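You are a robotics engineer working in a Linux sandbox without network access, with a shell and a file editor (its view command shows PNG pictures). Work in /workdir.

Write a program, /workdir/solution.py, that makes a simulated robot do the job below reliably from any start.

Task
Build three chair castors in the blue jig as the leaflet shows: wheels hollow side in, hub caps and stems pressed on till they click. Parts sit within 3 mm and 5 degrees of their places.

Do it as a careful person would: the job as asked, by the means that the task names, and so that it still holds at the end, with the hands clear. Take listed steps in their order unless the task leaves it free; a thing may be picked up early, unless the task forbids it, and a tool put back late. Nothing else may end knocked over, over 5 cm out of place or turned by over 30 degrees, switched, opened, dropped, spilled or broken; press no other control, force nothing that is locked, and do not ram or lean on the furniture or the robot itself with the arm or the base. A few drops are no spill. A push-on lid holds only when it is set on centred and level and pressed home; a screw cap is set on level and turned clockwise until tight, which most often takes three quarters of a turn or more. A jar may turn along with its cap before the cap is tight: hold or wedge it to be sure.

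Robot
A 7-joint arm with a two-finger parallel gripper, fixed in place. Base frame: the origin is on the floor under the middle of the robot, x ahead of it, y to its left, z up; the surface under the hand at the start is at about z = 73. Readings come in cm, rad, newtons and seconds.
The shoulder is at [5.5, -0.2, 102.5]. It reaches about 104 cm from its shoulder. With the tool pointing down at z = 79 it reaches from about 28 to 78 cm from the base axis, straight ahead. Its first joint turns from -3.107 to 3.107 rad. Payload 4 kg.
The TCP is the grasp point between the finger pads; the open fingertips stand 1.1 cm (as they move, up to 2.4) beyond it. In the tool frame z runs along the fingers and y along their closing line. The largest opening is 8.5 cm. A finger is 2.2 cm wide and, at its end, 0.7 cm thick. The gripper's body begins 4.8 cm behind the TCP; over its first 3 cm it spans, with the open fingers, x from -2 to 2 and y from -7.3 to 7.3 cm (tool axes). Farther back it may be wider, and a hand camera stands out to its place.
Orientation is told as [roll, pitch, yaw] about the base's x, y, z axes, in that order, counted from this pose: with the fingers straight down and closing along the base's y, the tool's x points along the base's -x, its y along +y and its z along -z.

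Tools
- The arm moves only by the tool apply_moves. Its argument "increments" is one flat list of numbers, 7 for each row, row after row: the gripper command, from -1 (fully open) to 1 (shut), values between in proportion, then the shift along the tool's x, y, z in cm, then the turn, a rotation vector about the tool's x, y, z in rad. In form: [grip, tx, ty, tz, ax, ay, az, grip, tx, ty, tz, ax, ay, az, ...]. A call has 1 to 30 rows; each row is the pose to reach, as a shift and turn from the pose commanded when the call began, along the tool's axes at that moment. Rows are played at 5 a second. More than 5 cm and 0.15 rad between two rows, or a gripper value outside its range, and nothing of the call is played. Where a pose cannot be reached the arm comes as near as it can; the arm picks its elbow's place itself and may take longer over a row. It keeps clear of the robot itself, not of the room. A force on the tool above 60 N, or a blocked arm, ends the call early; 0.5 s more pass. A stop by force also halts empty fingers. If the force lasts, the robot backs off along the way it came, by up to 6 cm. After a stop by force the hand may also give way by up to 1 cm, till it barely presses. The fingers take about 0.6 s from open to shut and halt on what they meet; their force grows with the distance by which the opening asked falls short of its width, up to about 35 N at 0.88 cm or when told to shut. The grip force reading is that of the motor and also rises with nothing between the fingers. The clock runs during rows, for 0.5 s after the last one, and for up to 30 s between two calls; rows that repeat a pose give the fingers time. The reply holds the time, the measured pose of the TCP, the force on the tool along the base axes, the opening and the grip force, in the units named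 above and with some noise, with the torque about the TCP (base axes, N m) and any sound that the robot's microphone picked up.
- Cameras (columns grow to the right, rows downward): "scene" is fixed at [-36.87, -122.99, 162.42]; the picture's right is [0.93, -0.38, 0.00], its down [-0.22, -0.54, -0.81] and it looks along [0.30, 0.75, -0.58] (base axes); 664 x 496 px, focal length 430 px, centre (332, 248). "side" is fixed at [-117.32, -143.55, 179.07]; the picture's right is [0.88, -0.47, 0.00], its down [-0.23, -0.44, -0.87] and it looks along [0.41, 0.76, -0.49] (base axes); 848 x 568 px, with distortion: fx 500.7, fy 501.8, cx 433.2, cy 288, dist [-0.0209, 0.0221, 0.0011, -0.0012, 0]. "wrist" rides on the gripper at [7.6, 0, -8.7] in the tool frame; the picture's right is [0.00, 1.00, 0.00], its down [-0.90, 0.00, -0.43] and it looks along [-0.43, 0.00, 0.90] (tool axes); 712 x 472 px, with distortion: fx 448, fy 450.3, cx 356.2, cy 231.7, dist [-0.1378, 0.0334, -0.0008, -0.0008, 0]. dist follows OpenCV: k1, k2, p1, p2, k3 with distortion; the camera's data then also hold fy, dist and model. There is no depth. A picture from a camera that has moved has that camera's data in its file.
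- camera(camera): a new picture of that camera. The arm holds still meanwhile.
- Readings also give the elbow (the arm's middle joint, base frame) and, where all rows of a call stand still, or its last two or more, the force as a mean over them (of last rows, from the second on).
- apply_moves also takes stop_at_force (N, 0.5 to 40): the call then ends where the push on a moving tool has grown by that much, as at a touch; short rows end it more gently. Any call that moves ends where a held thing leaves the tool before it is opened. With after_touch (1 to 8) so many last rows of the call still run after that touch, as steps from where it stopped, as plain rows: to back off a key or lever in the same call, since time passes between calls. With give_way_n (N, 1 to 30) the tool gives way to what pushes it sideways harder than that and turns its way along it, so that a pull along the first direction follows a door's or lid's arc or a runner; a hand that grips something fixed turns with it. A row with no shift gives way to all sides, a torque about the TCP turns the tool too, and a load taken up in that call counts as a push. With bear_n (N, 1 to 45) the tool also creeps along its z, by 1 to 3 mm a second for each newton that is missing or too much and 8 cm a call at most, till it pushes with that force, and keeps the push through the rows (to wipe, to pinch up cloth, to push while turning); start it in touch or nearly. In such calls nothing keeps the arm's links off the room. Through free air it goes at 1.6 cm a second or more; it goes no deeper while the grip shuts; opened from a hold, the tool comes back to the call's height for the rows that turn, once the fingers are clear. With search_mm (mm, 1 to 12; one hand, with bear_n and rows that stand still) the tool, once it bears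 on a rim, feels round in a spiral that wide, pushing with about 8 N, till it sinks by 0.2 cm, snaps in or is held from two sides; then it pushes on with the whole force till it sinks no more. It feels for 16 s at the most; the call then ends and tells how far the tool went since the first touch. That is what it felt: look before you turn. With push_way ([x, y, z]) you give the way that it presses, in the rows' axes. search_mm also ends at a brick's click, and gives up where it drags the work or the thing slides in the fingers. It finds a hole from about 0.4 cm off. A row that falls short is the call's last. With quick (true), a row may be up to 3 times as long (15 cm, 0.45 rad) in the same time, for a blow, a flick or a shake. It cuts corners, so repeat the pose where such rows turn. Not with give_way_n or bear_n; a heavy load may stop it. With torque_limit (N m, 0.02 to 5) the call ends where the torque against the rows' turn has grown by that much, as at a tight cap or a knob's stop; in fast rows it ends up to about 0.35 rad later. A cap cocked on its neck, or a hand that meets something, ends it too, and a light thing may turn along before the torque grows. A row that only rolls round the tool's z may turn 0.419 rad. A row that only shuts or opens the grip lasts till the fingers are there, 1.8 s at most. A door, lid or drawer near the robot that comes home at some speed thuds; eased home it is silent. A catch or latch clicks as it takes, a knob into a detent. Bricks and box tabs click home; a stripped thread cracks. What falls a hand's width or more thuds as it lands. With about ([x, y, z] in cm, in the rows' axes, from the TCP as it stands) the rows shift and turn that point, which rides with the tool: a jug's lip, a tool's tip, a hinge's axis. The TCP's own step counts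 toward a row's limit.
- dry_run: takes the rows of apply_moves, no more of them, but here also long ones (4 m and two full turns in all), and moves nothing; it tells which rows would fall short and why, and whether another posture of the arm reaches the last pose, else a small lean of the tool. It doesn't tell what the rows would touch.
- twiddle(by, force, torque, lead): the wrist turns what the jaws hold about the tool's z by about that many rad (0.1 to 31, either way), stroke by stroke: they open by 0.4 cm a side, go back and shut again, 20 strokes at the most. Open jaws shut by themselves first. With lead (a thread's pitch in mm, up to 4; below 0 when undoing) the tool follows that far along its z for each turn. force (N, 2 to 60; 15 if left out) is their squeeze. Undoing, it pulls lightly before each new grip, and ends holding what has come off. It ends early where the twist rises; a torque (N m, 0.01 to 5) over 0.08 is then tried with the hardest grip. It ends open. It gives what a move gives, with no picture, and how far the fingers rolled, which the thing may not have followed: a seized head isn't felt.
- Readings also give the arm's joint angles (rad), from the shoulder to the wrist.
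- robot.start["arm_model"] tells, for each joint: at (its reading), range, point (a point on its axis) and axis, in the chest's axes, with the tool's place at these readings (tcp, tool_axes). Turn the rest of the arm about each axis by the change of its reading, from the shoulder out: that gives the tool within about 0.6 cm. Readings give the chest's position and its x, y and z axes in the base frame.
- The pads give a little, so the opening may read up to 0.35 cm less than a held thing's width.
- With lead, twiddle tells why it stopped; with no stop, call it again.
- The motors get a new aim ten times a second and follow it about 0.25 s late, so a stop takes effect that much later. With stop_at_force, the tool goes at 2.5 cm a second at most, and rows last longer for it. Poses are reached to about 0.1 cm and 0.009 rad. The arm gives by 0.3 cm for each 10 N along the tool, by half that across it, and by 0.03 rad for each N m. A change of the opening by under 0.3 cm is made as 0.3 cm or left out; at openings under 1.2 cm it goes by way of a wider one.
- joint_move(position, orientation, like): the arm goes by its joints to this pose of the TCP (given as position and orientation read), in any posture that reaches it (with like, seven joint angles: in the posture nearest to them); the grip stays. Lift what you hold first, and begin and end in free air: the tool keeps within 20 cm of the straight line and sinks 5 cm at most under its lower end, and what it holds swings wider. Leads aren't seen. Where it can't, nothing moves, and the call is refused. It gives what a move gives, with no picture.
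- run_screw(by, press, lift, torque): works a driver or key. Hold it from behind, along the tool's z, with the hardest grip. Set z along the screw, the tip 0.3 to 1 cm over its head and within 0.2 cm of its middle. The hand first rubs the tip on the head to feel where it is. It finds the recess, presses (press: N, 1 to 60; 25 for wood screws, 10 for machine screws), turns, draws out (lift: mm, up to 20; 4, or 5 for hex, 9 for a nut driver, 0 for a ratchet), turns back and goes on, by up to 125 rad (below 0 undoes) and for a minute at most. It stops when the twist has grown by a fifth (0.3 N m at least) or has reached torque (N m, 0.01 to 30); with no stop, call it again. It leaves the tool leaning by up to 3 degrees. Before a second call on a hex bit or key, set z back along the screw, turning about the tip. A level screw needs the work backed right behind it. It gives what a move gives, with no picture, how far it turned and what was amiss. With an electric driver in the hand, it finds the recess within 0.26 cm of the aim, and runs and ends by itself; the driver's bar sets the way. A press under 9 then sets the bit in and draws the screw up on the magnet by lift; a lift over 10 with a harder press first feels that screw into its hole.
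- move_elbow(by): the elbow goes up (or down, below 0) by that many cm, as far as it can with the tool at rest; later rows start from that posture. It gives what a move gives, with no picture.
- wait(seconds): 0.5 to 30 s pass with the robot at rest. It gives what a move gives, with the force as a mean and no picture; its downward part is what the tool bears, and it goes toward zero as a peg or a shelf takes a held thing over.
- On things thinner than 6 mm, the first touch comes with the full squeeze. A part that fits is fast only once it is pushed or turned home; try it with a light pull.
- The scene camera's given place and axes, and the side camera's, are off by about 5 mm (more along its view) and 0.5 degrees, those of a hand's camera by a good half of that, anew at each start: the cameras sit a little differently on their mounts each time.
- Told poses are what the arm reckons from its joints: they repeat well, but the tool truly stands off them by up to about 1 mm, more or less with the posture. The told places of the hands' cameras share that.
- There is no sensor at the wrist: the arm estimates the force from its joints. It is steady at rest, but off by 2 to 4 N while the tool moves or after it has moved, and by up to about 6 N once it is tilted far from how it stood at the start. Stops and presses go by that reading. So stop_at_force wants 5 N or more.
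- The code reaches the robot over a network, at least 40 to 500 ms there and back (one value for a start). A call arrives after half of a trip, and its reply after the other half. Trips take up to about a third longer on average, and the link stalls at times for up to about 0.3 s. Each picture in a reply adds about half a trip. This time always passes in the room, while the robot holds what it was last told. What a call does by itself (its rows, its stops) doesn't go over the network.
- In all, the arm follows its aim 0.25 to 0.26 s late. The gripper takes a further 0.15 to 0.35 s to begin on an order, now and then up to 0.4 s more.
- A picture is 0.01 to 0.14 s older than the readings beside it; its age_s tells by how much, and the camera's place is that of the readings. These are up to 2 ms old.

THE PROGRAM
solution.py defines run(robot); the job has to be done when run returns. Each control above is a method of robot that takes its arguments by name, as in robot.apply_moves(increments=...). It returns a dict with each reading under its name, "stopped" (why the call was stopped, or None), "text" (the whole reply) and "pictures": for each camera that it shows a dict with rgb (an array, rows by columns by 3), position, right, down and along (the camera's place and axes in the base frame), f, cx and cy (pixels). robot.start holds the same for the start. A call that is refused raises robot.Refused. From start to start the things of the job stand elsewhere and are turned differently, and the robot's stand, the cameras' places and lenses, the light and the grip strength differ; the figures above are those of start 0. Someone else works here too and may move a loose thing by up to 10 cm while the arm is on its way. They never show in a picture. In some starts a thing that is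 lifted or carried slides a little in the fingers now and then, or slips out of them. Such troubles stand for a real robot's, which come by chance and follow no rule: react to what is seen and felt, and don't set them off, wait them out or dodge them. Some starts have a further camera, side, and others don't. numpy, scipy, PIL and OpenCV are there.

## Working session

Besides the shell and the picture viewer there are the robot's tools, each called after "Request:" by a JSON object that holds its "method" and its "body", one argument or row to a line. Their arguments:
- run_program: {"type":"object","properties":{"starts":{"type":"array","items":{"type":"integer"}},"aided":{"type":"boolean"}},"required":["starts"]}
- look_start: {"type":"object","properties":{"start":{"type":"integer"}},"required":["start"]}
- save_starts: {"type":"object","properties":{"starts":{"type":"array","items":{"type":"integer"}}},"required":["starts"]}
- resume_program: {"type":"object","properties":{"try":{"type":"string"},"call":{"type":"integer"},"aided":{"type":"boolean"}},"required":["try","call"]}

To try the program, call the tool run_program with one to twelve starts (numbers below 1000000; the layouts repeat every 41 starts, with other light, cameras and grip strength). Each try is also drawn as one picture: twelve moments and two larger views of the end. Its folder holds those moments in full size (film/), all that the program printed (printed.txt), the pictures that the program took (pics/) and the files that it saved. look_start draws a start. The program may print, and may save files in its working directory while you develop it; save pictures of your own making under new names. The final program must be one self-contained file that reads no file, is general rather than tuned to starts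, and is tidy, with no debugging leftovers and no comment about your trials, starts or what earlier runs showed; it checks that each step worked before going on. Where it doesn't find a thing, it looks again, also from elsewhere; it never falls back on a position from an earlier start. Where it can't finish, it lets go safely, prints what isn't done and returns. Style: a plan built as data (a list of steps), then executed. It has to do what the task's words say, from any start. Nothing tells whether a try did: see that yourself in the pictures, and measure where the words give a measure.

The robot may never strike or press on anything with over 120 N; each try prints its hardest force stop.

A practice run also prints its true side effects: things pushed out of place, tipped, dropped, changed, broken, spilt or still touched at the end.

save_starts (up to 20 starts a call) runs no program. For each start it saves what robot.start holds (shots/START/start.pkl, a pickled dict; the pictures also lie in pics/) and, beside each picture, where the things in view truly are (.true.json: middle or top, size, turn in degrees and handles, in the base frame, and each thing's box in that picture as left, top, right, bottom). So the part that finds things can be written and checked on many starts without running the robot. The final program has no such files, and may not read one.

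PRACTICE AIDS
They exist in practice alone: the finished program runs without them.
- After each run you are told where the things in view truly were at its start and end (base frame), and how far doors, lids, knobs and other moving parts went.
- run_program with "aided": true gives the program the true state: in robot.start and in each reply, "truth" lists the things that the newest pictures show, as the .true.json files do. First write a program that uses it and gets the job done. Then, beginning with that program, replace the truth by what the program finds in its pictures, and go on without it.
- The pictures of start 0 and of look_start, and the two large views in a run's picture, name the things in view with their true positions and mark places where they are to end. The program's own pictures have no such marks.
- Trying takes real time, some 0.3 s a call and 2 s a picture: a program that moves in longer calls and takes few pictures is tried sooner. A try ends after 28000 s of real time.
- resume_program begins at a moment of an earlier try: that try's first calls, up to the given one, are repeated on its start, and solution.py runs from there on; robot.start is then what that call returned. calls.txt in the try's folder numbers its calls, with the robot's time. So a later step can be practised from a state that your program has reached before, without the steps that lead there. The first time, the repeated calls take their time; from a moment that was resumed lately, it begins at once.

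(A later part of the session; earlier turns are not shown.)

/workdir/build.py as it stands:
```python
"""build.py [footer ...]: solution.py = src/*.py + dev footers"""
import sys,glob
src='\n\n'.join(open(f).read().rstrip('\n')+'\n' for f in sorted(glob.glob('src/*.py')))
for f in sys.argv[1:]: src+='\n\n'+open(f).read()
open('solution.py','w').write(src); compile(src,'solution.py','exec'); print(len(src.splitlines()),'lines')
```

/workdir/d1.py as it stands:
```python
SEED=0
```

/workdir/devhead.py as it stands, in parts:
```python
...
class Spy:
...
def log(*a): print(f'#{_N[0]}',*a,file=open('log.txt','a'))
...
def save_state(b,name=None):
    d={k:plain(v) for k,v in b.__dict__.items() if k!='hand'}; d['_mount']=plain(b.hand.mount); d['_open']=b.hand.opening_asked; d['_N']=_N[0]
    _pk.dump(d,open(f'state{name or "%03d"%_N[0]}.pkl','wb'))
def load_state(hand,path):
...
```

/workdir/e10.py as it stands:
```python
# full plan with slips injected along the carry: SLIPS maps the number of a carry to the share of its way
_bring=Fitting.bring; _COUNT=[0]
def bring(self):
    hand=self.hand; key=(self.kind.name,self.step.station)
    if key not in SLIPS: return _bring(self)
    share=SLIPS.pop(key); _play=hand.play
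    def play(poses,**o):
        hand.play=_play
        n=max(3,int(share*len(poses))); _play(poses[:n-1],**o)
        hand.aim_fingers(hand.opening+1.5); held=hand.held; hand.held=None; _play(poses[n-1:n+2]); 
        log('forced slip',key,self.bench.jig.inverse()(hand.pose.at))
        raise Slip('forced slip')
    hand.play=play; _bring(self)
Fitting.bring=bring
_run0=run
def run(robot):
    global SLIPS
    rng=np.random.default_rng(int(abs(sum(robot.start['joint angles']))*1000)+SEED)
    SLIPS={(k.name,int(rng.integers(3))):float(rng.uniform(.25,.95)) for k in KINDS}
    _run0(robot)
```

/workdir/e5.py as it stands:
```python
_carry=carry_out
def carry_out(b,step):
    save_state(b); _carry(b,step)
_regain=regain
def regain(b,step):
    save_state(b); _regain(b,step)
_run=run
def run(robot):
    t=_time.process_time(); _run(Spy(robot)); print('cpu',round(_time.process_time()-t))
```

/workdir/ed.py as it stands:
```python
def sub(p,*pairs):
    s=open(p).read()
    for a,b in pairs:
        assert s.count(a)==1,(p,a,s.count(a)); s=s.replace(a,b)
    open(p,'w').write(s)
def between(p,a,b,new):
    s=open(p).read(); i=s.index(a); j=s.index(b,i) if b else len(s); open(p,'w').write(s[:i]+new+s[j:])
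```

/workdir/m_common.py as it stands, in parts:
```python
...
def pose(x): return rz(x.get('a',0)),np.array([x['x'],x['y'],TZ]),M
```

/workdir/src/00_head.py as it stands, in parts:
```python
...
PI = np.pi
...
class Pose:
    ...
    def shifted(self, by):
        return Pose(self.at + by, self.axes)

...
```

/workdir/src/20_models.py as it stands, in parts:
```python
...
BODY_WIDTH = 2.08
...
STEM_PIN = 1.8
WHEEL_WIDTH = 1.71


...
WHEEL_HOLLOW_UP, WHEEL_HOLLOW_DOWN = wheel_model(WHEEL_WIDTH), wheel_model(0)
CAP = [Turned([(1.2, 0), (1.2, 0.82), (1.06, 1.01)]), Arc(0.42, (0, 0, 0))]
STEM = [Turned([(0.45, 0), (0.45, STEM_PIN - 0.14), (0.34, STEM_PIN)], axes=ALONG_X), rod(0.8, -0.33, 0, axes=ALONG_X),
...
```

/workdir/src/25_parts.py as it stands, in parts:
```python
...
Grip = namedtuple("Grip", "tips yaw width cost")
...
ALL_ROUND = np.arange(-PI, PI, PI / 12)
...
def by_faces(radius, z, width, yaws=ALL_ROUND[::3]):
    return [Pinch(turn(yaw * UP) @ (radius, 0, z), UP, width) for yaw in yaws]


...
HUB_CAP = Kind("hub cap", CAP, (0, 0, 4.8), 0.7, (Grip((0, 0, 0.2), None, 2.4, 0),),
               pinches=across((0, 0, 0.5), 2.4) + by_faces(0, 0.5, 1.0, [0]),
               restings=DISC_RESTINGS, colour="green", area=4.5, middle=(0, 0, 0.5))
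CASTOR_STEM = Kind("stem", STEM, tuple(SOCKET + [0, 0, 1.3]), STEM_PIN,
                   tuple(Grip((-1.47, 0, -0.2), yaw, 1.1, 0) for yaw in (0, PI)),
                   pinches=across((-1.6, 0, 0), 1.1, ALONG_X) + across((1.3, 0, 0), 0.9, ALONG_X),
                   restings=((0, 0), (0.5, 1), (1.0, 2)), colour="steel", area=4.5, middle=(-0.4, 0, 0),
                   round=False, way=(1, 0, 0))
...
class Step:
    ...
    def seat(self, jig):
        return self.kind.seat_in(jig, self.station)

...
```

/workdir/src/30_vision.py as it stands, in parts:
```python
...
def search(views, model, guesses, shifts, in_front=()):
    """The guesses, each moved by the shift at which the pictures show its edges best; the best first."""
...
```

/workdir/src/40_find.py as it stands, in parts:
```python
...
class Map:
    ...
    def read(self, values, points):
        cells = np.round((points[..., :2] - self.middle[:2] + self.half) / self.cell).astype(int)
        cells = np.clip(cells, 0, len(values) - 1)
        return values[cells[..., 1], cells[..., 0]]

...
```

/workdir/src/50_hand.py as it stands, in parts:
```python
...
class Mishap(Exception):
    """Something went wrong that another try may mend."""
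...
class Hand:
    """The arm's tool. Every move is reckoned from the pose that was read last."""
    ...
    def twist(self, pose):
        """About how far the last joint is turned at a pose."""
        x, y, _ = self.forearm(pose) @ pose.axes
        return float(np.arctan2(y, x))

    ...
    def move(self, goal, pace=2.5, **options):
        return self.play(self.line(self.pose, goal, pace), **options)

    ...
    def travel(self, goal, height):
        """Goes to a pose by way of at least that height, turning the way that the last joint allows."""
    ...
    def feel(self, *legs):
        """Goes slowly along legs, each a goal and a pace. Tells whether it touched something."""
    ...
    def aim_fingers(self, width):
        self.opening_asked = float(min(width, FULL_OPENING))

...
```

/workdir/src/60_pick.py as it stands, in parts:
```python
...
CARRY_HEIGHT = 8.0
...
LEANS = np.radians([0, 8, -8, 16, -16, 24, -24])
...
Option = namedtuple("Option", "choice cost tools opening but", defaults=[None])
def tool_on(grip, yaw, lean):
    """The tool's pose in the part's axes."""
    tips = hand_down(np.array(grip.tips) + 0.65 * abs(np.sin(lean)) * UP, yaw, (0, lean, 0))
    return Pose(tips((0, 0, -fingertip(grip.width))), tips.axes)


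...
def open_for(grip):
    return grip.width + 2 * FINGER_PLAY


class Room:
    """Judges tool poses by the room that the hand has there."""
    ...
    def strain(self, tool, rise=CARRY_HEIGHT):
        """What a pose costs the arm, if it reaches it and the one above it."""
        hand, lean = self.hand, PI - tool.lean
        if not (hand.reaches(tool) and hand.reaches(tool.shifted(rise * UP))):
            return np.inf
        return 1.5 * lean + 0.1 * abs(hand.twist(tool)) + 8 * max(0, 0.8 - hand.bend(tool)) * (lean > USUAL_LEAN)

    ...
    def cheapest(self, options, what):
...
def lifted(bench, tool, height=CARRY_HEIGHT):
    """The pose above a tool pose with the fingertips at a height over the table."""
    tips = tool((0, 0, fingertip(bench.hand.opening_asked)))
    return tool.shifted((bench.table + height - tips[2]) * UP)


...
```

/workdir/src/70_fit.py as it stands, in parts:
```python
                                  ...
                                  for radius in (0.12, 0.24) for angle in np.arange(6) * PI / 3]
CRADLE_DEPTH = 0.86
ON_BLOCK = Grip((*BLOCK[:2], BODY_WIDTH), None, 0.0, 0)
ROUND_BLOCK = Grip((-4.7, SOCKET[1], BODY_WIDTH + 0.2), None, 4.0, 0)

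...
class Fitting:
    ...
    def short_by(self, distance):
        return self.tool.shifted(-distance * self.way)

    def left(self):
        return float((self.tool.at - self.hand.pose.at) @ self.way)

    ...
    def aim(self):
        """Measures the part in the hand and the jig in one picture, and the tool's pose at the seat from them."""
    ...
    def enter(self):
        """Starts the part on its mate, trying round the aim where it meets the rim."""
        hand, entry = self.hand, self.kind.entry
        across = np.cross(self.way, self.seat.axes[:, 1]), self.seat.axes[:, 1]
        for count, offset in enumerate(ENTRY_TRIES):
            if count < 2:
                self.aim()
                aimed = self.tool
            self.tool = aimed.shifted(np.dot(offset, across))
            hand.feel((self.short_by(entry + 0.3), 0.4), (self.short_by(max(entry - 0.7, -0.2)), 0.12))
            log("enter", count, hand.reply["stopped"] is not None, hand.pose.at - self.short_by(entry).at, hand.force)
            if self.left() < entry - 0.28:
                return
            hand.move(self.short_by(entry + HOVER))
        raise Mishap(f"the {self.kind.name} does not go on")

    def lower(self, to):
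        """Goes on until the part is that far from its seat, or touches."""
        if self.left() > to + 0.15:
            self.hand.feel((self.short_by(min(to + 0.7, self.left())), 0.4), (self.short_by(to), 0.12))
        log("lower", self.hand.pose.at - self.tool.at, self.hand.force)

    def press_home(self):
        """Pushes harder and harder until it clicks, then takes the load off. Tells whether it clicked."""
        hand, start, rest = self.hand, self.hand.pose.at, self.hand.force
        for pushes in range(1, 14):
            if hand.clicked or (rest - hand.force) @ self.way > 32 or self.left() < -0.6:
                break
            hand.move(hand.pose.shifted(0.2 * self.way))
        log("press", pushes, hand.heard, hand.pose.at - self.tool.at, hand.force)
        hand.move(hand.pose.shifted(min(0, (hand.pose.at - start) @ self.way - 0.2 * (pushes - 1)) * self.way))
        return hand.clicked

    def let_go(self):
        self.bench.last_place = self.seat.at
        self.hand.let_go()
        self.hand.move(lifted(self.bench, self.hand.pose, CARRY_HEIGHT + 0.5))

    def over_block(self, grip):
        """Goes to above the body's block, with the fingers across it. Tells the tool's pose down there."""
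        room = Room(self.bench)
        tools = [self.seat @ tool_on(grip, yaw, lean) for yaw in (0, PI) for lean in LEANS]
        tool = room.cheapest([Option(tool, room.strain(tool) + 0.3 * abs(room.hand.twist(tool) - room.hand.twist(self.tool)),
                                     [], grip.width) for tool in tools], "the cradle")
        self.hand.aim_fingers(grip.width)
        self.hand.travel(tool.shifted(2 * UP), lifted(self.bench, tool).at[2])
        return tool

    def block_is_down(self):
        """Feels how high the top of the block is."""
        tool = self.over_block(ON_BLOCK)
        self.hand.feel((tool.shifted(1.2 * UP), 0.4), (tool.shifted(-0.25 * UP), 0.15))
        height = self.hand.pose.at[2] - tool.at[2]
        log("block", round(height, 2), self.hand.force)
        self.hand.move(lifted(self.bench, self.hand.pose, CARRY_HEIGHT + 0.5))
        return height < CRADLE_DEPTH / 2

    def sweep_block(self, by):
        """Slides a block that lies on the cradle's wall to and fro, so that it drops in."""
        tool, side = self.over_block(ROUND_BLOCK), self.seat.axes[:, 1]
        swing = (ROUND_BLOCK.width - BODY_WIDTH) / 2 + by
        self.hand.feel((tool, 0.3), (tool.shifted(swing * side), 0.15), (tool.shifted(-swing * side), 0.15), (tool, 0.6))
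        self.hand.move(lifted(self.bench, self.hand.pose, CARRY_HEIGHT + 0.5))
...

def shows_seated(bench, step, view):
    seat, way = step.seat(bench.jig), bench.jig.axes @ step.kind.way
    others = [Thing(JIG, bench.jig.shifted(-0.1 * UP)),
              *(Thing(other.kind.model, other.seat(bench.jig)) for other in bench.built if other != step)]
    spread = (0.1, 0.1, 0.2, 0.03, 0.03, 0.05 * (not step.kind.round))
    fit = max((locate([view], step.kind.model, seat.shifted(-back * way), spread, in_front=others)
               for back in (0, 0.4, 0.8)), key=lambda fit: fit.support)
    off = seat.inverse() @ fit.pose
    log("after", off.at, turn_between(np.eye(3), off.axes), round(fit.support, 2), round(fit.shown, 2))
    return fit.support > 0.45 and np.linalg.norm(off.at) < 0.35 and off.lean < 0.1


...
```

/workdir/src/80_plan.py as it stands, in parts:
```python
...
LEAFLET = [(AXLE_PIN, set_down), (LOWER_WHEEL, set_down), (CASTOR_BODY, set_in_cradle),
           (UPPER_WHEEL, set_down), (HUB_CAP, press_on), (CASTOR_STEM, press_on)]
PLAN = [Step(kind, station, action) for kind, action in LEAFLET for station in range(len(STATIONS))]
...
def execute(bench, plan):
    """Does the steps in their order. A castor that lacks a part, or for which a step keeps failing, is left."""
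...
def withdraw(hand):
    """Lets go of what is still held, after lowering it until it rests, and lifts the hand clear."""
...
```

```bash
cd /workdir; python - <<'E'
from ed import *
sub('src/20_models.py',('WHEEL_WIDTH = 1.71','WHEEL_WIDTH = 1.71\nCAP_HEIGHT = 1.01'),('(1.06, 1.01)]','(1.06, CAP_HEIGHT)]'))
sub('src/25_parts.py',('by_faces(0, 0.5, 1.0, [0])','by_faces(0, 0.5, CAP_HEIGHT, [0])'))
sub('src/70_fit.py',('ROUND_BLOCK = Grip(','ON_CAP = Grip((0, 0, CAP_HEIGHT), None, 0.0, 0)\nROUND_BLOCK = Grip('))
between('src/70_fit.py','    def press_home','def shows_seated','''    def press_home(self):
        """Pushes harder and harder until it clicks, then takes the load off."""
        self.lower(0.1)
        hand, start, rest, pushed = self.hand, self.hand.pose.at, self.hand.force, 0.0
        while not hand.clicked and (rest - hand.force) @ self.way < MOST_PUSH and self.left() > -0.6 and pushed < 3:
            hand.move(hand.pose.shifted(0.2 * self.way))
            pushed += 0.2
        log("press", round(pushed / 0.2), hand.heard, hand.pose.at - self.tool.at, hand.force)
        hand.move(hand.pose.shifted(min(0, (hand.pose.at - start) @ self.way - pushed) * self.way))
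        if not hand.clicked:
            raise Mishap(f"the {self.kind.name} did not click")

    def rise(self):
        self.hand.move(lifted(self.bench, self.hand.pose, CARRY_HEIGHT + 0.5))

    def let_go(self):
        self.bench.last_place = self.seat.at
        self.hand.let_go()
        self.rise()

    def go_over(self, grip, yaws=(0, PI)):
        """Goes with an empty hand to above a place on the part, and makes the pose down there the aim."""
        room, hand = Room(self.bench), self.hand
        tools = [self.seat @ tool_on(grip, yaw, lean) for yaw in yaws for lean in LEANS]
        options = [Option(tool, room.strain(tool) + 0.3 * abs(hand.twist(tool) - hand.twist(self.tool)), [], grip.width)
                   for tool in tools]
        self.tool = room.cheapest(options, f"the {self.kind.name}")
        hand.aim_fingers(grip.width)
        above = lifted(self.bench, self.tool, CARRY_HEIGHT + 0.5)
        hand.travel(self.short_by(min(2.0, above.at[2] - self.tool.at[2])), above.at[2])

    def block_is_down(self):
        """Feels how high the top of the block is."""
        self.go_over(ON_BLOCK)
        self.hand.feel((self.short_by(1.2), 0.4), (self.short_by(-0.25), 0.15))
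        height = self.left()
        log("block", round(height, 2), self.hand.force)
        self.rise()
        return height < CRADLE_DEPTH / 2

    def sweep_block(self, by):
        """Slides a block that lies on the cradle's wall to and fro, so that it drops in."""
        self.go_over(ROUND_BLOCK)
        tool, swing = self.tool, ((ROUND_BLOCK.width - BODY_WIDTH) / 2 + by) * self.seat.axes[:, 1]
        self.hand.feel((tool, 0.3), (tool.shifted(swing), 0.15), (tool.shifted(-swing), 0.15), (tool, 0.6))
        self.rise()


def set_down(fitting):
    fitting.enter()
    fitting.lower(-0.3)
    fitting.let_go()


def set_in_cradle(fitting):
    fitting.enter()
    fitting.lower(CRADLE_DEPTH - 0.15)
    fitting.let_go()
    for by in (0.2, 0.35, 0.5):
        if fitting.block_is_down():
            return
        fitting.sweep_block(by)
    if not fitting.block_is_down():
        raise Mishap("the body does not drop into its cradle")


def press_on(fitting):
    """The push that snaps a cap on would slide it in the grip, so the shut fingertips give it from above."""
    fitting.enter()
    fitting.lower(0.1)
    fitting.let_go()
    fitting.go_over(ON_CAP, ALL_ROUND)
    fitting.press_home()
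    fitting.hand.aim_fingers(open_for(HUB_CAP.grips[0]))
    fitting.rise()


def push_in(fitting):
    fitting.enter()
    fitting.press_home()
    fitting.let_go()


''')
sub('src/70_fit.py',('''        hand, entry = self.hand, self.kind.entry
''','''        hand, entry = self.hand, self.kind.entry
        hand.heard = ""
'''),('CRADLE_DEPTH = 0.86','CRADLE_DEPTH = 0.86\nMOST_PUSH = 32.0'))
sub('src/80_plan.py',('(CASTOR_STEM, press_on)','(CASTOR_STEM, push_in)'))
E
python build.py devhead.py e5.py
```

```text
2051 lines
```

Request:
{"method": "run_program", "body": {
  "starts": [52,53,55,59,9,42,44,47]
}}

```text
start 52: the program ran to its end; ended at 562 s after 304 calls; force stops 0; side effects: none; picture: runs/025_start52/film.png
truly, at the start (base frame, cm): 
truly, at the end (base frame, cm): axle pin middle [48.6, -17.0, 76.7], turned 12.0 degrees; castor wheel middle [48.5, -25.5, 75.1], turned -158.0 degrees; castor wheel middle [48.5, -34.0, 78.0], turned -84.0 degrees; castor body middle [47.1, -34.3, 76.6], turned -90.0 degrees; axle pin middle [48.5, -34.0, 76.7], turned -16.0 degrees; castor wheel middle [48.5, -17.0, 75.1], turned -7.0 degrees; castor wheel middle [48.5, -25.5, 78.0], turned -75.0 degrees; castor body middle [47.1, -25.8, 76.6], turned -90.0 degrees; axle pin middle [48.5, -25.5, 76.7], turned -18.0 degrees; castor wheel middle [48.5, -34.0, 75.1], turned 27.0 degrees; castor wheel middle [48.6, -17.0, 78.0], turned -91.0 degrees; castor body middle [47.1, -17.3, 76.6], turned -90.0 degrees; hub cap middle [48.5, -25.5, 79.5], turned -23.0 degrees; castor stem middle [42.9, -27.4, 76.6], turned -90.0 degrees; hub cap middle [48.6, -17.0, 79.5], turned 95.0 degrees; castor stem middle [42.9, -35.9, 76.6], turned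 -90.0 degrees
All three castors are built.
cpu 37

start 53: the program ran to its end; ended at 545 s after 309 calls; force stops 0; side effects: none; picture: runs/025_start53/film.png
truly, at the start (base frame, cm): 
truly, at the end (base frame, cm): axle pin middle [31.5, -58.4, 76.7], turned -84.0 degrees; castor wheel middle [31.5, -58.4, 75.1], turned -135.0 degrees; castor wheel middle [37.5, -52.3, 78.0], turned -120.0 degrees; castor body middle [30.3, -57.6, 76.6], turned -135.0 degrees; axle pin middle [43.5, -46.3, 76.7], turned 101.0 degrees; castor wheel middle [43.6, -46.3, 75.1], turned -50.0 degrees; castor wheel middle [31.5, -58.4, 78.0], turned -135.0 degrees; castor body middle [36.3, -51.6, 76.6], turned -135.0 degrees; axle pin middle [37.5, -52.3, 76.7], turned 144.0 degrees; castor wheel middle [37.5, -52.4, 75.1], turned 81.0 degrees; castor wheel middle [43.6, -46.3, 78.0], turned 84.0 degrees; castor body middle [42.3, -45.6, 76.6], turned -135.0 degrees; hub cap middle [43.5, -46.3, 79.5], turned 102.0 degrees; castor stem middle [26.2, -55.7, 76.6], turned -135.0 degrees; hub cap middle [31.5, -58.4, 79.5], turned 167.0 degrees; castor stem middle [32.2, -49.7, 76.6], turned -135.0 degrees
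All three castors are built.
cpu 31

start 55: the program ran to its end; ended at 700 s after 328 calls; force stops 0; side effects: none; picture: runs/025_start55/film.png
truly, at the start (base frame, cm): 
truly, at the end (base frame, cm): axle pin middle [20.9, -54.8, 76.7], turned 23.0 degrees; castor wheel middle [33.0, -42.8, 75.1], turned -162.0 degrees; castor wheel middle [33.0, -42.8, 78.0], turned -135.0 degrees; castor body middle [25.7, -48.0, 76.6], turned -135.0 degrees; axle pin middle [26.9, -48.8, 76.7], turned 152.0 degrees; castor wheel middle [26.9, -48.8, 75.1], turned -84.0 degrees; castor wheel middle [20.9, -54.8, 78.0], turned -114.0 degrees; castor body middle [19.7, -54.0, 76.6], turned -135.0 degrees; axle pin middle [32.9, -42.8, 76.7], turned -116.0 degrees; castor wheel middle [20.9, -54.8, 75.1], turned 179.0 degrees; castor wheel middle [27.0, -48.8, 78.0], turned -80.0 degrees; castor body middle [31.7, -42.0, 76.6], turned -135.0 degrees; hub cap middle [26.9, -48.8, 79.5], turned -26.0 degrees; castor stem middle [21.6, -46.1, 76.6], turned -135.0 degrees; hub cap middle [20.9, -54.8, 79.6], turned 113.0 degrees; castor stem middle [27.6, -40.1, 76.6], turned -135.0 degrees
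At the upper wheel of castor 3: the upper wheel slipped out.
All three castors are built.
cpu 47

start 59: the program ran to its end; ended at 638 s after 301 calls; force stops 0; side effects: none; picture: runs/025_start59/film.png
truly, at the start (base frame, cm): 
truly, at the end (base frame, cm): axle pin middle [43.5, -30.5, 76.7], turned 179.0 degrees; castor wheel middle [43.5, -22.0, 75.1], turned -76.0 degrees; castor wheel middle [43.6, -22.0, 78.0], turned -75.0 degrees; castor body middle [42.1, -22.3, 76.6], turned -90.0 degrees; axle pin middle [43.5, -22.0, 76.7], turned 25.0 degrees; castor wheel middle [43.5, -39.0, 75.1], turned 37.0 degrees; castor wheel middle [43.5, -38.9, 78.0], turned -80.0 degrees; castor body middle [42.1, -30.8, 76.6], turned -90.0 degrees; axle pin middle [43.5, -39.0, 76.7], turned 75.0 degrees; castor wheel middle [43.5, -30.5, 75.1], turned 165.0 degrees; castor wheel middle [43.5, -30.5, 78.0], turned -64.0 degrees; castor body middle [42.1, -39.3, 76.6], turned -90.0 degrees; hub cap middle [43.6, -39.0, 79.6], turned 168.0 degrees; castor stem middle [37.9, -32.4, 76.6], turned -90.0 degrees; hub cap middle [43.5, -30.5, 79.6], turned -133.0 degrees; castor stem middle [37.9, -40.9, 76.6], turned -90.0 degrees
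All three castors are built.
cpu 39

start 9: the program ran to its end; ended at 538 s after 291 calls; force stops 0; side effects: none; picture: runs/025_start9/film.png
truly, at the start (base frame, cm): 
truly, at the end (base frame, cm): axle pin middle [20.9, -47.7, 76.7], turned 10.0 degrees; castor wheel middle [26.9, -41.7, 75.1], turned 89.0 degrees; castor wheel middle [33.0, -35.7, 78.0], turned -101.0 degrees; castor body middle [19.7, -47.0, 76.6], turned -135.0 degrees; axle pin middle [26.9, -41.7, 76.7], turned -149.0 degrees; castor wheel middle [20.9, -47.7, 75.1], turned -136.0 degrees; castor wheel middle [26.9, -41.7, 78.0], turned -126.0 degrees; castor body middle [31.7, -34.9, 76.6], turned -134.0 degrees; axle pin middle [32.9, -35.7, 76.7], turned -55.0 degrees; castor wheel middle [32.9, -35.7, 75.1], turned -62.0 degrees; castor wheel middle [20.9, -47.7, 78.0], turned -131.0 degrees; castor body middle [25.7, -41.0, 76.6], turned -135.0 degrees; hub cap middle [32.9, -35.7, 79.5], turned 76.0 degrees; castor stem middle [27.6, -33.1, 76.6], turned -134.0 degrees; hub cap middle [20.9, -47.7, 79.5], turned 67.0 degrees; castor stem middle [21.6, -39.1, 76.6], turned -135.0 degrees
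All three castors are built.
cpu 38

start 42: the program ran to its end; ended at 624 s after 298 calls; force stops 0; side effects: none; picture: runs/025_start42/film.png
truly, at the start (base frame, cm): 
truly, at the end (base frame, cm): axle pin middle [34.0, -48.8, 76.7], turned -124.0 degrees; castor wheel middle [34.0, -48.8, 75.1], turned -163.0 degrees; castor wheel middle [40.0, -42.8, 78.0], turned -53.0 degrees; castor body middle [32.8, -48.0, 76.6], turned -135.0 degrees; axle pin middle [40.0, -42.8, 76.7], turned -137.0 degrees; castor wheel middle [28.0, -54.8, 75.1], turned -118.0 degrees; castor wheel middle [34.0, -48.8, 78.0], turned -66.0 degrees; castor body middle [26.8, -54.0, 76.6], turned -135.0 degrees; axle pin middle [28.0, -54.8, 76.7], turned -84.0 degrees; castor wheel middle [40.0, -42.8, 75.1], turned 151.0 degrees; castor wheel middle [28.0, -54.8, 78.0], turned -30.0 degrees; castor body middle [38.8, -42.0, 76.6], turned -134.0 degrees; hub cap middle [28.0, -54.8, 79.5], turned 180.0 degrees; castor stem middle [22.7, -52.1, 76.6], turned -135.0 degrees; hub cap middle [40.0, -42.8, 79.5], turned 176.0 degrees; castor stem middle [28.7, -46.2, 76.6], turned -135.0 degrees
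All three castors are built.
cpu 42

start 44: the program ran to its end; ended at 645 s after 302 calls; force stops 0; side effects: none; picture: runs/025_start44/film.png
truly, at the start (base frame, cm): 
truly, at the end (base frame, cm): axle pin middle [43.5, -34.0, 76.7], turned -55.0 degrees; castor wheel middle [43.5, -16.9, 75.1], turned 132.0 degrees; castor wheel middle [43.6, -16.9, 78.0], turned -85.0 degrees; castor body middle [42.1, -25.8, 76.6], turned -90.0 degrees; axle pin middle [43.6, -16.9, 76.7], turned -169.0 degrees; castor wheel middle [43.6, -33.9, 75.1], turned -59.0 degrees; castor wheel middle [43.6, -25.5, 78.0], turned -70.0 degrees; castor body middle [42.1, -17.3, 76.6], turned -90.0 degrees; axle pin middle [43.6, -25.5, 76.7], turned 146.0 degrees; castor wheel middle [43.5, -25.5, 75.1], turned 112.0 degrees; castor wheel middle [43.5, -34.0, 78.0], turned -85.0 degrees; castor body middle [42.1, -34.3, 76.6], turned -89.0 degrees; hub cap middle [43.6, -25.5, 79.5], turned -49.0 degrees; castor stem middle [37.9, -18.9, 76.6], turned -90.0 degrees; hub cap middle [43.6, -34.0, 79.6], turned -86.0 degrees; castor stem middle [37.9, -35.9, 76.6], turned -89.0 degrees
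All three castors are built.
cpu 42

start 47: the program ran to its end; ended at 605 s after 319 calls; force stops 0; side effects: none; picture: runs/025_start47/film.png
truly, at the start (base frame, cm): 
truly, at the end (base frame, cm): axle pin middle [58.6, -12.0, 76.7], turned -125.0 degrees; castor wheel middle [58.5, -20.4, 75.1], turned -148.0 degrees; castor wheel middle [58.6, -12.0, 78.0], turned -90.0 degrees; castor body middle [57.1, -29.3, 76.6], turned -90.0 degrees; axle pin middle [58.5, -20.5, 76.7], turned -58.0 degrees; castor wheel middle [58.5, -29.0, 75.1], turned 65.0 degrees; castor wheel middle [58.6, -20.4, 78.0], turned -41.0 degrees; castor body middle [57.1, -12.3, 76.6], turned -90.0 degrees; axle pin middle [58.5, -29.0, 76.7], turned 27.0 degrees; castor wheel middle [58.5, -12.0, 75.1], turned -45.0 degrees; castor wheel middle [58.5, -29.0, 78.0], turned -89.0 degrees; castor body middle [57.1, -20.8, 76.6], turned -89.0 degrees; hub cap middle [58.6, -12.0, 79.5], turned 6.0 degrees; castor stem middle [52.9, -22.4, 76.6], turned -89.0 degrees; hub cap middle [58.5, -20.5, 79.5], turned -161.0 degrees; castor stem middle [52.9, -30.9, 76.6], turned -90.0 degrees
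All three castors are built.
cpu 40
```

```bash
cd /workdir; for d in runs/025_*; do echo -n "${d:9} "; grep -E -A6 ' press ' $d/log.txt | grep -E ' (press|after) ' | head -6 | sed -E 's/#[0-9]+ //g; s/ +/ /g; s/([ \[-])0\./\1./g; s/\[ /[/g' | awk '$1=="press"{printf "%s %s z%s f%s | ",$2,$3,$6,$NF} $1=="after"{printf "%s s%s || ",$4,$(NF-1)}'; echo; done; awk '{n=substr($1,2)+0; if($2=="above"&&$3=="hub")k++; if(k==1)print}' runs/025_start59/log.txt | sed -E "s/apply_moves t=[0-9.]+ //; s/q=\[[^]]*\]//" | cut -c1-140 | tail -22
```

```text
start42 6 snap z-.054] f14.6] | -.063] s.91 || 0 snap z.114] f.8] | .07 s.96 || 5 snap z-.08 f13.1] | -.036] s.92 || 
start44 0 snap z.142] f1.7] | .275] s.89 || 5 snap z-.021] f15.4] | -.07 s.87 || 4 snap z-.014] f16.4] | -.049] s.85 || 
start47 7 snap z-.033] f16.9] | -.09 s.86 || 6 snap z-.052] f16.5] | -.11 s.83 || 5 snap z-.056] f14.5] | -.098] s.78 || 
start52 0 snap z.116] f1.9] | .05 s.87 || 5 snap z.01 f17.1] | -.055] s.87 || 4 snap z-.023] f15.4] | -.064] s.91 || 
start53 7 snap z-.052] f16.4] | -.068] s.93 || 7 snap z-.052] f16.7] | -.052] s.96 || 6 snap z-.037] f16.8] | -.054] s.94 || 
start55 0 snap z.164] f-.1] | .05 s.96 || 5 snap z-.03 f] | -.061] s.9 || 5 snap z-.032] f16.3] | -.054] s.9 || 
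start59 0 snap z.096] f2.9] | .073] s.92 || 0 snap z.114] f3.1] | .048] s.93 || 0 snap z.095] f4.2] | .034] s.91 || 
start9 5 snap z-.04 f13.2] | -.123] s.86 || 0 snap z.15 f.8] | .077] s.88 || 5 snap z-.024] f14.2] | -.102] s.88 || 
#202 down [-0.022 -0.013  0.   ] 0.9 1.0 [-0.003 -0.033 -0.091]
#203 {} p=[52.35, -45.06, 75.54] o=[0.0, 0.003, 2.358] f=[0.0, 0.1, 3.6] w=2.37 g=20.4   
#203 shut 2.37 [-0.033  0.002 -0.091]
#203 cheapest the seat 0.95
#204 {} p=[43.51, -38.93, 82.98] o=[-0.002, -0.004, 2.356] f=[1.0, -0.3, 1.3] w=2.37 g=20.9   
#205 held [-0.004 -0.006  0.001] [ 0.     0.001 -0.   ] 0.80 | [-0.005 -0.002 -0.059] [ 0.    -0.018  0.   ] 0.90 |
#205 jig [-0.004  0.018  0.014] 0.94 0.52
#206 {'stop_at_force': 7.0} p=[43.48, -38.97, 81.62] o=[-0.002, -0.002, 2.356] f=[0.1, 0.9, 6.1] w=2.37 g=21.0   
#206 enter 0 False [ 0.028 -0.038 -0.606] [0.1 0.9 6.1]
#206 lower [ 0.028 -0.038  0.094] [0.1 0.9 6.1]
#207 {} p=[43.48, -38.96, 81.48] o=[-0.002, -0.002, 2.356] f=[0.7, 0.4, 3.5] w=3.36 g=0.1   {'heard': 'snap'}
#208 {} p=[43.45, -38.98, 83.84] o=[-0.002, 0.0, 2.356] f=[0.0, 0.1, 1.5] w=3.36 g=0.0   
#208 cheapest the hub cap 0.0
#209 {} p=[43.46, -38.84, 83.87] o=[-0.002, -0.002, 2.358] f=[-0.2, 0.1, 2.1] w=0.0 g=16.8   
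#210 {'stop_at_force': 7.0} p=[43.44, -38.94, 82.52] o=[0.005, 0.004, 2.356] f=[0.2, 0.3, 2.9] w=0.0 g=16.7   
#210 lower [ 0.013 -0.04   0.096] [0.2 0.3 2.9]
#210 press 0 snap [ 0.013 -0.04   0.096] [0.2 0.3 2.9]
#211 {} p=[43.44, -38.94, 82.54] o=[0.005, 0.004, 2.356] f=[0.2, 0.3, 2.7] w=0.0 g=17.3   
#212 {} p=[43.46, -38.96, 83.88] o=[0.005, 0.004, 2.358] f=[-0.2, -0.1, 2.0] w=3.39 g=0.1   
#213 after [-0.031  0.039  0.073] [-0.013 -0.018 -0.   ] 0.92 1.0
#213 cheapest the hub cap 0.96
#214 {} p=[58.04, -42.98, 83.22] o=[-0.002, 0.0, 2.614] f=[-0.6, 0.3, 1.5] w=3.39 g=0.1   
```

```bash
cd /workdir; python - <<'E'
from ed import *
between('src/70_fit.py','    def press_home','    def rise','''    def press_home(self, least):
        """Pushes harder and harder until it has clicked and the force is at least that, then takes the load off."""
        self.lower(0.1)
        hand, start, rest, pushed = self.hand, self.hand.pose.at, self.hand.force, 0.0
        while self.left() > -0.6 and pushed < 3 and (rest - hand.force) @ self.way < (least if hand.clicked else MOST_PUSH):
            hand.move(hand.pose.shifted(0.2 * self.way))
            pushed += 0.2
        log("press", round(pushed / 0.2), hand.heard, hand.pose.at - self.tool.at, hand.force)
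        hand.move(hand.pose.shifted(min(0, (hand.pose.at - start) @ self.way - pushed) * self.way))
        if not hand.clicked:
            raise Mishap(f"the {self.kind.name} did not click")

''')
sub('src/70_fit.py',('''    fitting.press_home()
    fitting.hand.aim''','''    fitting.press_home(least=18)
    fitting.hand.aim'''),('''    fitting.press_home()
    fitting.let_go''','''    fitting.press_home(least=3)
    fitting.let_go'''))
E
grep -E ' press ' runs/025_*/log.txt | awk 'NR%6>3||NR%6==0' | sed -E 's/.*press//; s/ +/ /g' | head -12; cat e6.py | head -20; ls runs/025_start59/state*; grep -n -m2 '' runs/025_start59/calls.txt;  grep -E '^ *(19[5-9]|200)\b' runs/025_start59/calls.txt
```

```text
 2 snap [-0.015 -0.079 0.013] [-2.7 4.5 0.5]
 2 snap [ 0.057 -0.09 0.027] [-5.5 3.3 1.6]
 2 snap [ 0.039 -0.118 0.057] [-5.9 4.9 0.9]
 2 snap [ 0.071 -0.007 0.064] [-5.3 -0.7 0.9]
 3 snap [ 0.052 -0.087 0.037] [-7. -0.9 2.9]
 2 snap [0.115 0.018 0.106] [-4.1 -1.5 1.5]
 3 snap [ 0.187 -0.078 0.031] [-6. -1. 2.8]
 2 snap [ 0.097 -0.014 -0.009] [-3.5 0. 0.4]
 2 snap [0.137 0.013 0.053] [-3.1 1.6 0.6]
 2 snap [ 0.116 -0.011 0.006] [-4.4 -0.2 0.4]
 2 snap [0.131 0.02 0.081] [-5.8 -0.5 1.9]
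 2 snap [0.155 0.059 0.078] [-4.6 -1. 2.5]
def run(robot):
    robot=Spy(robot); hand=Hand(robot)
    b=load_state(hand,'/workdir/runs/014_start4/state021.pkl')
    rng=np.random.default_rng(1); n=0
    while n<26:
        p=hand_down(b.jig((rng.uniform(-12,10),rng.uniform(-25,22),16)),rng.uniform(-PI,PI),[(0,0,0),(0,.96,0),(0,-.78,0),(0,.96,0),(0,-.78,0),(.7,0,0)][n%6])
        if b.jig.inverse()(p((0,0,-33)))[0]>10 or not hand.reaches(p): continue
        n+=1
        try: hand.travel(p,p.at[2]); r=''
        except Mishap as m: r=str(m)[:90]
        j=hand.reply['joint angles']
        print(n%6,f"tw {hand.twist(p):.2f} j7 {j[6]:.2f} bend {angle_between(hand.forearm(p),p.axes[:,2]):.2f} j6 {j[5]:.2f} j5 {j[4]:.2f} j3 {j[2]:.2f} err {np.linalg.norm(turn_between(p.axes,hand.pose.axes)):.2f}",hand.force,r)
runs/025_start59/state025.pkl
runs/025_start59/state037.pkl
runs/025_start59/state049.pkl
runs/025_start59/state064.pkl
runs/025_start59/state076.pkl
runs/025_start59/state088.pkl
runs/025_start59/state100.pkl
runs/025_start59/state118.pkl
runs/025_start59/state135.pkl
runs/025_start59/state159.pkl
runs/025_start59/state173.pkl
runs/025_start59/state186.pkl
runs/025_start59/state198.pkl
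runs/025_start59/state213.pkl
runs/025_start59/state233.pkl
runs/025_start59/state254.pkl
runs/025_start59/state269.pkl
runs/025_start59/state284.pkl
1:1 5.2 s apply_moves
2:2 9.7 s apply_moves
195 442.0 s apply_moves
196 444.0 s apply_moves
197 445.2 s apply_moves
198 445.5 s camera
199 449.1 s apply_moves
200 449.4 s camera
```

```bash
cd /workdir; cat > e11.py <<'E'
# resume from a saved state: STATE is set by d2.py
_carry=carry_out
def carry_out(b,step):
    save_state(b); _carry(b,step)
_regain=regain
def regain(b,step):
    save_state(b); _regain(b,step)
def run(robot):
    t=_time.process_time(); robot=Spy(robot); hand=Hand(robot); b=load_state(hand,STATE); save_state(b)
    plan=globals().get('SUBPLAN',PLAN)
    try:
        if globals().get('REGAIN'): regain(b,plan[0])
        execute(b,plan)
    except (Unfinished,Mishap) as e: print('Stopping',e)
    withdraw(hand); print('left',[str(s) for s in plan if s not in b.built],'cpu',round(_time.process_time()-t))
E
echo "STATE='/workdir/runs/025_start59/state198.pkl'" > d2.py; python build.py devhead.py e11.py d2.py
```

```text
2060 lines
```

Request:
{"method": "resume_program", "body": {
  "try": "025_start59",
  "call": 198
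}}

```text
start 59: the program ran to its end; ended at 655 s after 122 calls; force stops 0; side effects: none; picture: runs/026_start59/film.png
truly, at the start (base frame, cm): 
truly, at the end (base frame, cm): axle pin middle [43.5, -30.5, 76.7], turned 178.0 degrees; castor wheel middle [43.5, -22.0, 75.1], turned -76.0 degrees; castor wheel middle [43.6, -22.0, 78.0], turned -75.0 degrees; castor body middle [42.1, -22.3, 76.6], turned -90.0 degrees; axle pin middle [43.5, -22.0, 76.7], turned 25.0 degrees; castor wheel middle [43.5, -39.0, 75.1], turned 35.0 degrees; castor wheel middle [43.5, -39.0, 78.0], turned -80.0 degrees; castor body middle [42.1, -30.8, 76.6], turned -90.0 degrees; axle pin middle [43.5, -39.0, 76.7], turned 74.0 degrees; castor wheel middle [43.5, -30.5, 75.1], turned 164.0 degrees; castor wheel middle [43.5, -30.5, 78.0], turned -64.0 degrees; castor body middle [42.1, -39.3, 76.6], turned -90.0 degrees; hub cap middle [43.6, -39.0, 79.6], turned 167.0 degrees; castor stem middle [37.9, -32.4, 76.6], turned -90.0 degrees; hub cap middle [43.5, -30.5, 79.6], turned -135.0 degrees; castor stem middle [37.9, -40.9, 76.6], turned -90.0 degrees
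left [] cpu 13
```

```bash
cd /workdir; d=$(ls -d runs/026*); grep -E ' (press|after) |snap' $d/log.txt | sed -E "s/apply_moves t=[0-9.]+ //; s/q=\[[^]]*\]//; s/ +/ /g" | cut -c1-130
```

```text
#210 {} p=[43.5, -38.99, 81.66] o=[0.0, 0.0, 2.356] f=[0.1, -0.6, 3.0] w=3.36 g=0.0 {'heard': 'snap'}
#220 press 7 snap [ 0.057 -0.117 0.062] [-2.8 3.5 24.1]
#223 after [ 0.023 -0.002 0.038] [-0.006 -0.016 0. ] 0.9 1.0
#237 {} p=[43.38, -30.46, 81.53] o=[-0.004, -0.002, 2.357] f=[-0.9, -0.4, 3.8] w=3.39 g=0.1 {'heard': 'snap'}
#245 press 5 snap [ 0.139 -0.056 0.034] [-2.6 2.3 22.1]
#248 after [-0.002 -0.018 0.071] [-0.009 -0.012 -0. ] 0.92 1.0
#260 {} p=[43.56, -22.04, 81.62] o=[0.005, 0.0, 2.613] f=[-1.1, -0.3, 3.7] w=3.36 g=0.0 {'heard': 'snap'}
#269 press 6 snap [ 0.15 -0.076 0.05 ] [-5.1 2. 25.2]
#272 after [ 0.002 -0.019 0.046] [-0.003 -0.019 -0. ] 0.89 1.0
#284 {} p=[36.92, -40.84, 78.85] o=[0.0, 0.002, -3.142] f=[-6.0, 0.3, 2.9] w=1.09 g=20.5 {'heard': 'snap'}
#284 press 3 snap [ 0.179 -0.034 0.129] [-6. 0.3 2.9]
#288 after [-0.01 0.018 -0.085] [ 0. -0.003 0.004] 0.82 0.46
#299 {} p=[36.88, -32.4, 78.86] o=[-0.005, -0.002, -3.142] f=[-5.2, 0.1, 3.9] w=1.09 g=20.8 {'heard': 'snap'}
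#300 press 3 snap [ 0.179 -0.094 0.102] [-7.2 -0.2 4.4]
#304 after [ 0.007 0.043 -0.047] [-0. -0.002 -0.004] 0.78 0.45
#315 {} p=[36.87, -23.85, 78.84] o=[0.007, -0.007, -3.142] f=[-6.1, -1.7, 4.7] w=1.09 g=20.8 {'heard': 'snap'}
#315 press 2 snap [ 0.154 -0.037 0.017] [-6.1 -1.7 4.7]
#319 after [-0.007 0.024 -0.067] [ 0. -0.002 0.003] 0.78 0.45
```

```bash
cd /workdir; python - <<'E'
import glob,re
rows=[]
for d in sorted(glob.glob('runs/02[56]_*')):
    L=open(d+'/log.txt').read().splitlines(); k=False
    for i,l in enumerate(L):
        if ' above ' in l: k='hub cap' in l
        if k and ' lower ' in l[:12]:
            x=[float(v) for v in re.findall(r'-?\d+\.\d*',l.split('lower')[1])]; k=False
            g=re.search(r'g=([\d.]+)',next(y for y in L[:i][::-1] if 'apply_moves' in y)).group(1)
            z0=float(re.search(r'p=\[.*?, .*?, (.*?)\]',next(y for y in L[:i][::-1] if 'apply_moves' in y)).group(1)); z1=float(re.search(r'p=\[.*?, .*?, (.*?)\]',L[i+1]).group(1))
            rows.append((x[2],x[5],g,round(z1-z0,2),'snap' in L[i+1]))
for r in sorted(rows): print(r,end=' ')
E
```

```text
(0.061, 5.7, '20.9', -0.1, True) (0.068, 3.2, '28.3', -0.09, True) (0.07, 0.6, '40.3', -0.05, True) (0.083, 5.9, '20.3', -0.08, True) (0.085, 2.7, '26.9', -0.12, False) (0.086, 1.8, '39.7', -0.13, False) (0.089, 2.9, '26.7', -0.1, False) (0.089, 5.2, '21.0', -0.12, True) (0.09, 2.1, '28.9', -0.05, False) (0.093, 2.6, '39.8', -0.11, False) (0.094, 6.1, '21.0', -0.14, True) (0.095, 0.6, '44.8', -0.13, False) (0.097, 1.4, '29.1', -0.12, False) (0.098, 5.5, '20.5', -0.12, True) (0.109, 5.2, '21.2', -0.08, True) (0.117, 3.1, '28.6', -0.13, False) (0.118, 2.1, '44.8', -0.18, True) (0.121, 2.7, '26.7', -0.19, True) (0.123, 1.5, '26.5', -0.05, False) (0.124, 2.5, '28.8', -0.11, False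) (0.126, 1.9, '27.5', -0.1, False) (0.126, 2.6, '44.4', -0.15, False) (0.132, 2.2, '26.8', -0.11, False) (0.132, 2.4, '29.1', -0.13, False) (0.133, 1.9, '28.1', -0.11, False) (0.135, 3.1, '26.2', -0.14, False) (0.163, 0.8, '27.8', -0.13, True) 
```

```bash
cd /workdir; python - <<'E'
from ed import *
sub('src/70_fit.py',('''    fitting.lower(0.1)
    fitting.let_go()
    fitting.go_over(ON_CAP''','''    fitting.hand.move(fitting.short_by(0.3))
    fitting.let_go()
    fitting.go_over(ON_CAP'''))
E
echo "STATE='/workdir/runs/025_start59/state198.pkl'; SUBPLAN=PLAN[:15]" > d2.py; python build.py devhead.py e11.py d2.py
```

```text
2060 lines
```

Request:
{"method": "resume_program", "body": {
  "try": "025_start59",
  "call": 198
}}

```text
start 59: the program ran to its end; ended at 575 s after 77 calls; force stops 0; side effects: none; picture: runs/027_start59/film.png
truly, at the start (base frame, cm): 
truly, at the end (base frame, cm): castor wheel middle [43.5, -22.0, 75.1], turned -75.0 degrees; castor wheel middle [43.5, -22.0, 78.0], turned -75.0 degrees; castor body middle [42.1, -22.3, 76.6], turned -90.0 degrees; castor wheel middle [43.5, -39.0, 75.1], turned 36.0 degrees; castor wheel middle [43.5, -39.0, 78.0], turned -81.0 degrees; castor body middle [42.1, -30.9, 76.6], turned -90.0 degrees; castor wheel middle [43.5, -30.5, 75.1], turned 165.0 degrees; castor wheel middle [43.5, -30.5, 78.0], turned -64.0 degrees; castor body middle [42.1, -39.4, 76.6], turned -90.0 degrees; hub cap middle [43.5, -39.0, 79.5], turned 167.0 degrees; castor stem middle [31.7, -26.1, 74.6], turned -90.0 degrees; hub cap middle [43.5, -30.5, 79.5], turned -119.0 degrees; castor stem middle [31.7, -30.4, 74.6], turned -90.0 degrees; hub cap middle [43.5, -22.0,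 79.5], turned 167.0 degrees; castor stem middle [31.7, -35.1, 74.6], turned -90.0 degrees; leaflet middle [72.8, -21.5, 86.3], turned -90.0 degrees
left [] cpu 7
```

```bash
cd /workdir; d=$(ls -d runs/027*); grep -E ' (press|after|lower) |snap' $d/log.txt | sed -E "s/apply_moves t=[0-9.]+ //; s/q=\[[^]]*\]//; s/ +/ /g" | cut -c1-130
```

```text
#211 lower [ 0.01 -0.003 0.115] [-0.4 -0.2 2.3]
#216 {} p=[43.53, -38.99, 82.37] o=[-0.004, 0.011, 2.356] f=[-1.7, 1.4, 15.9] w=0.0 g=10.9 {'heard': 'snap'}
#218 press 7 snap [ 0.12 -0.113 -0.055] [-3.1 2.8 22.4]
#221 after [ 0.02 -0. -0.04] [-0.015 -0.017 0. ] 0.93 1.0
#236 lower [ 0.036 -0.125 0.134] [-0.9 0.7 4.8]
#241 {} p=[43.53, -30.58, 82.36] o=[0.0, 0.011, 2.358] f=[-3.2, 1.7, 19.3] w=0.0 g=11.5 {'heard': 'snap'}
#243 press 7 snap [ 0.126 -0.205 -0.056] [-3.7 2.7 26.1]
#246 after [ 0.01 0.017 -0.069] [-0.01 -0.018 -0. ] 0.92 1.0
#265 lower [0.015 0.019 0.115] [-0.7 -0.2 3.5]
#270 {} p=[43.59, -21.93, 82.39] o=[-0.002, 0.007, 2.618] f=[-3.3, 1.2, 18.8] w=0.0 g=11.0 {'heard': 'snap'}
#271 press 6 snap [ 0.165 -0.021 -0.035] [-3.4 1.5 22.4]
#274 after [-0.006 0.01 -0.068] [-0.001 -0.016 -0. ] 0.89 1.0
```

```bash
cd /workdir; cp -r src src_old3; python build.py devhead.py d1.py e10.py e5.py
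```

```text
2076 lines
```

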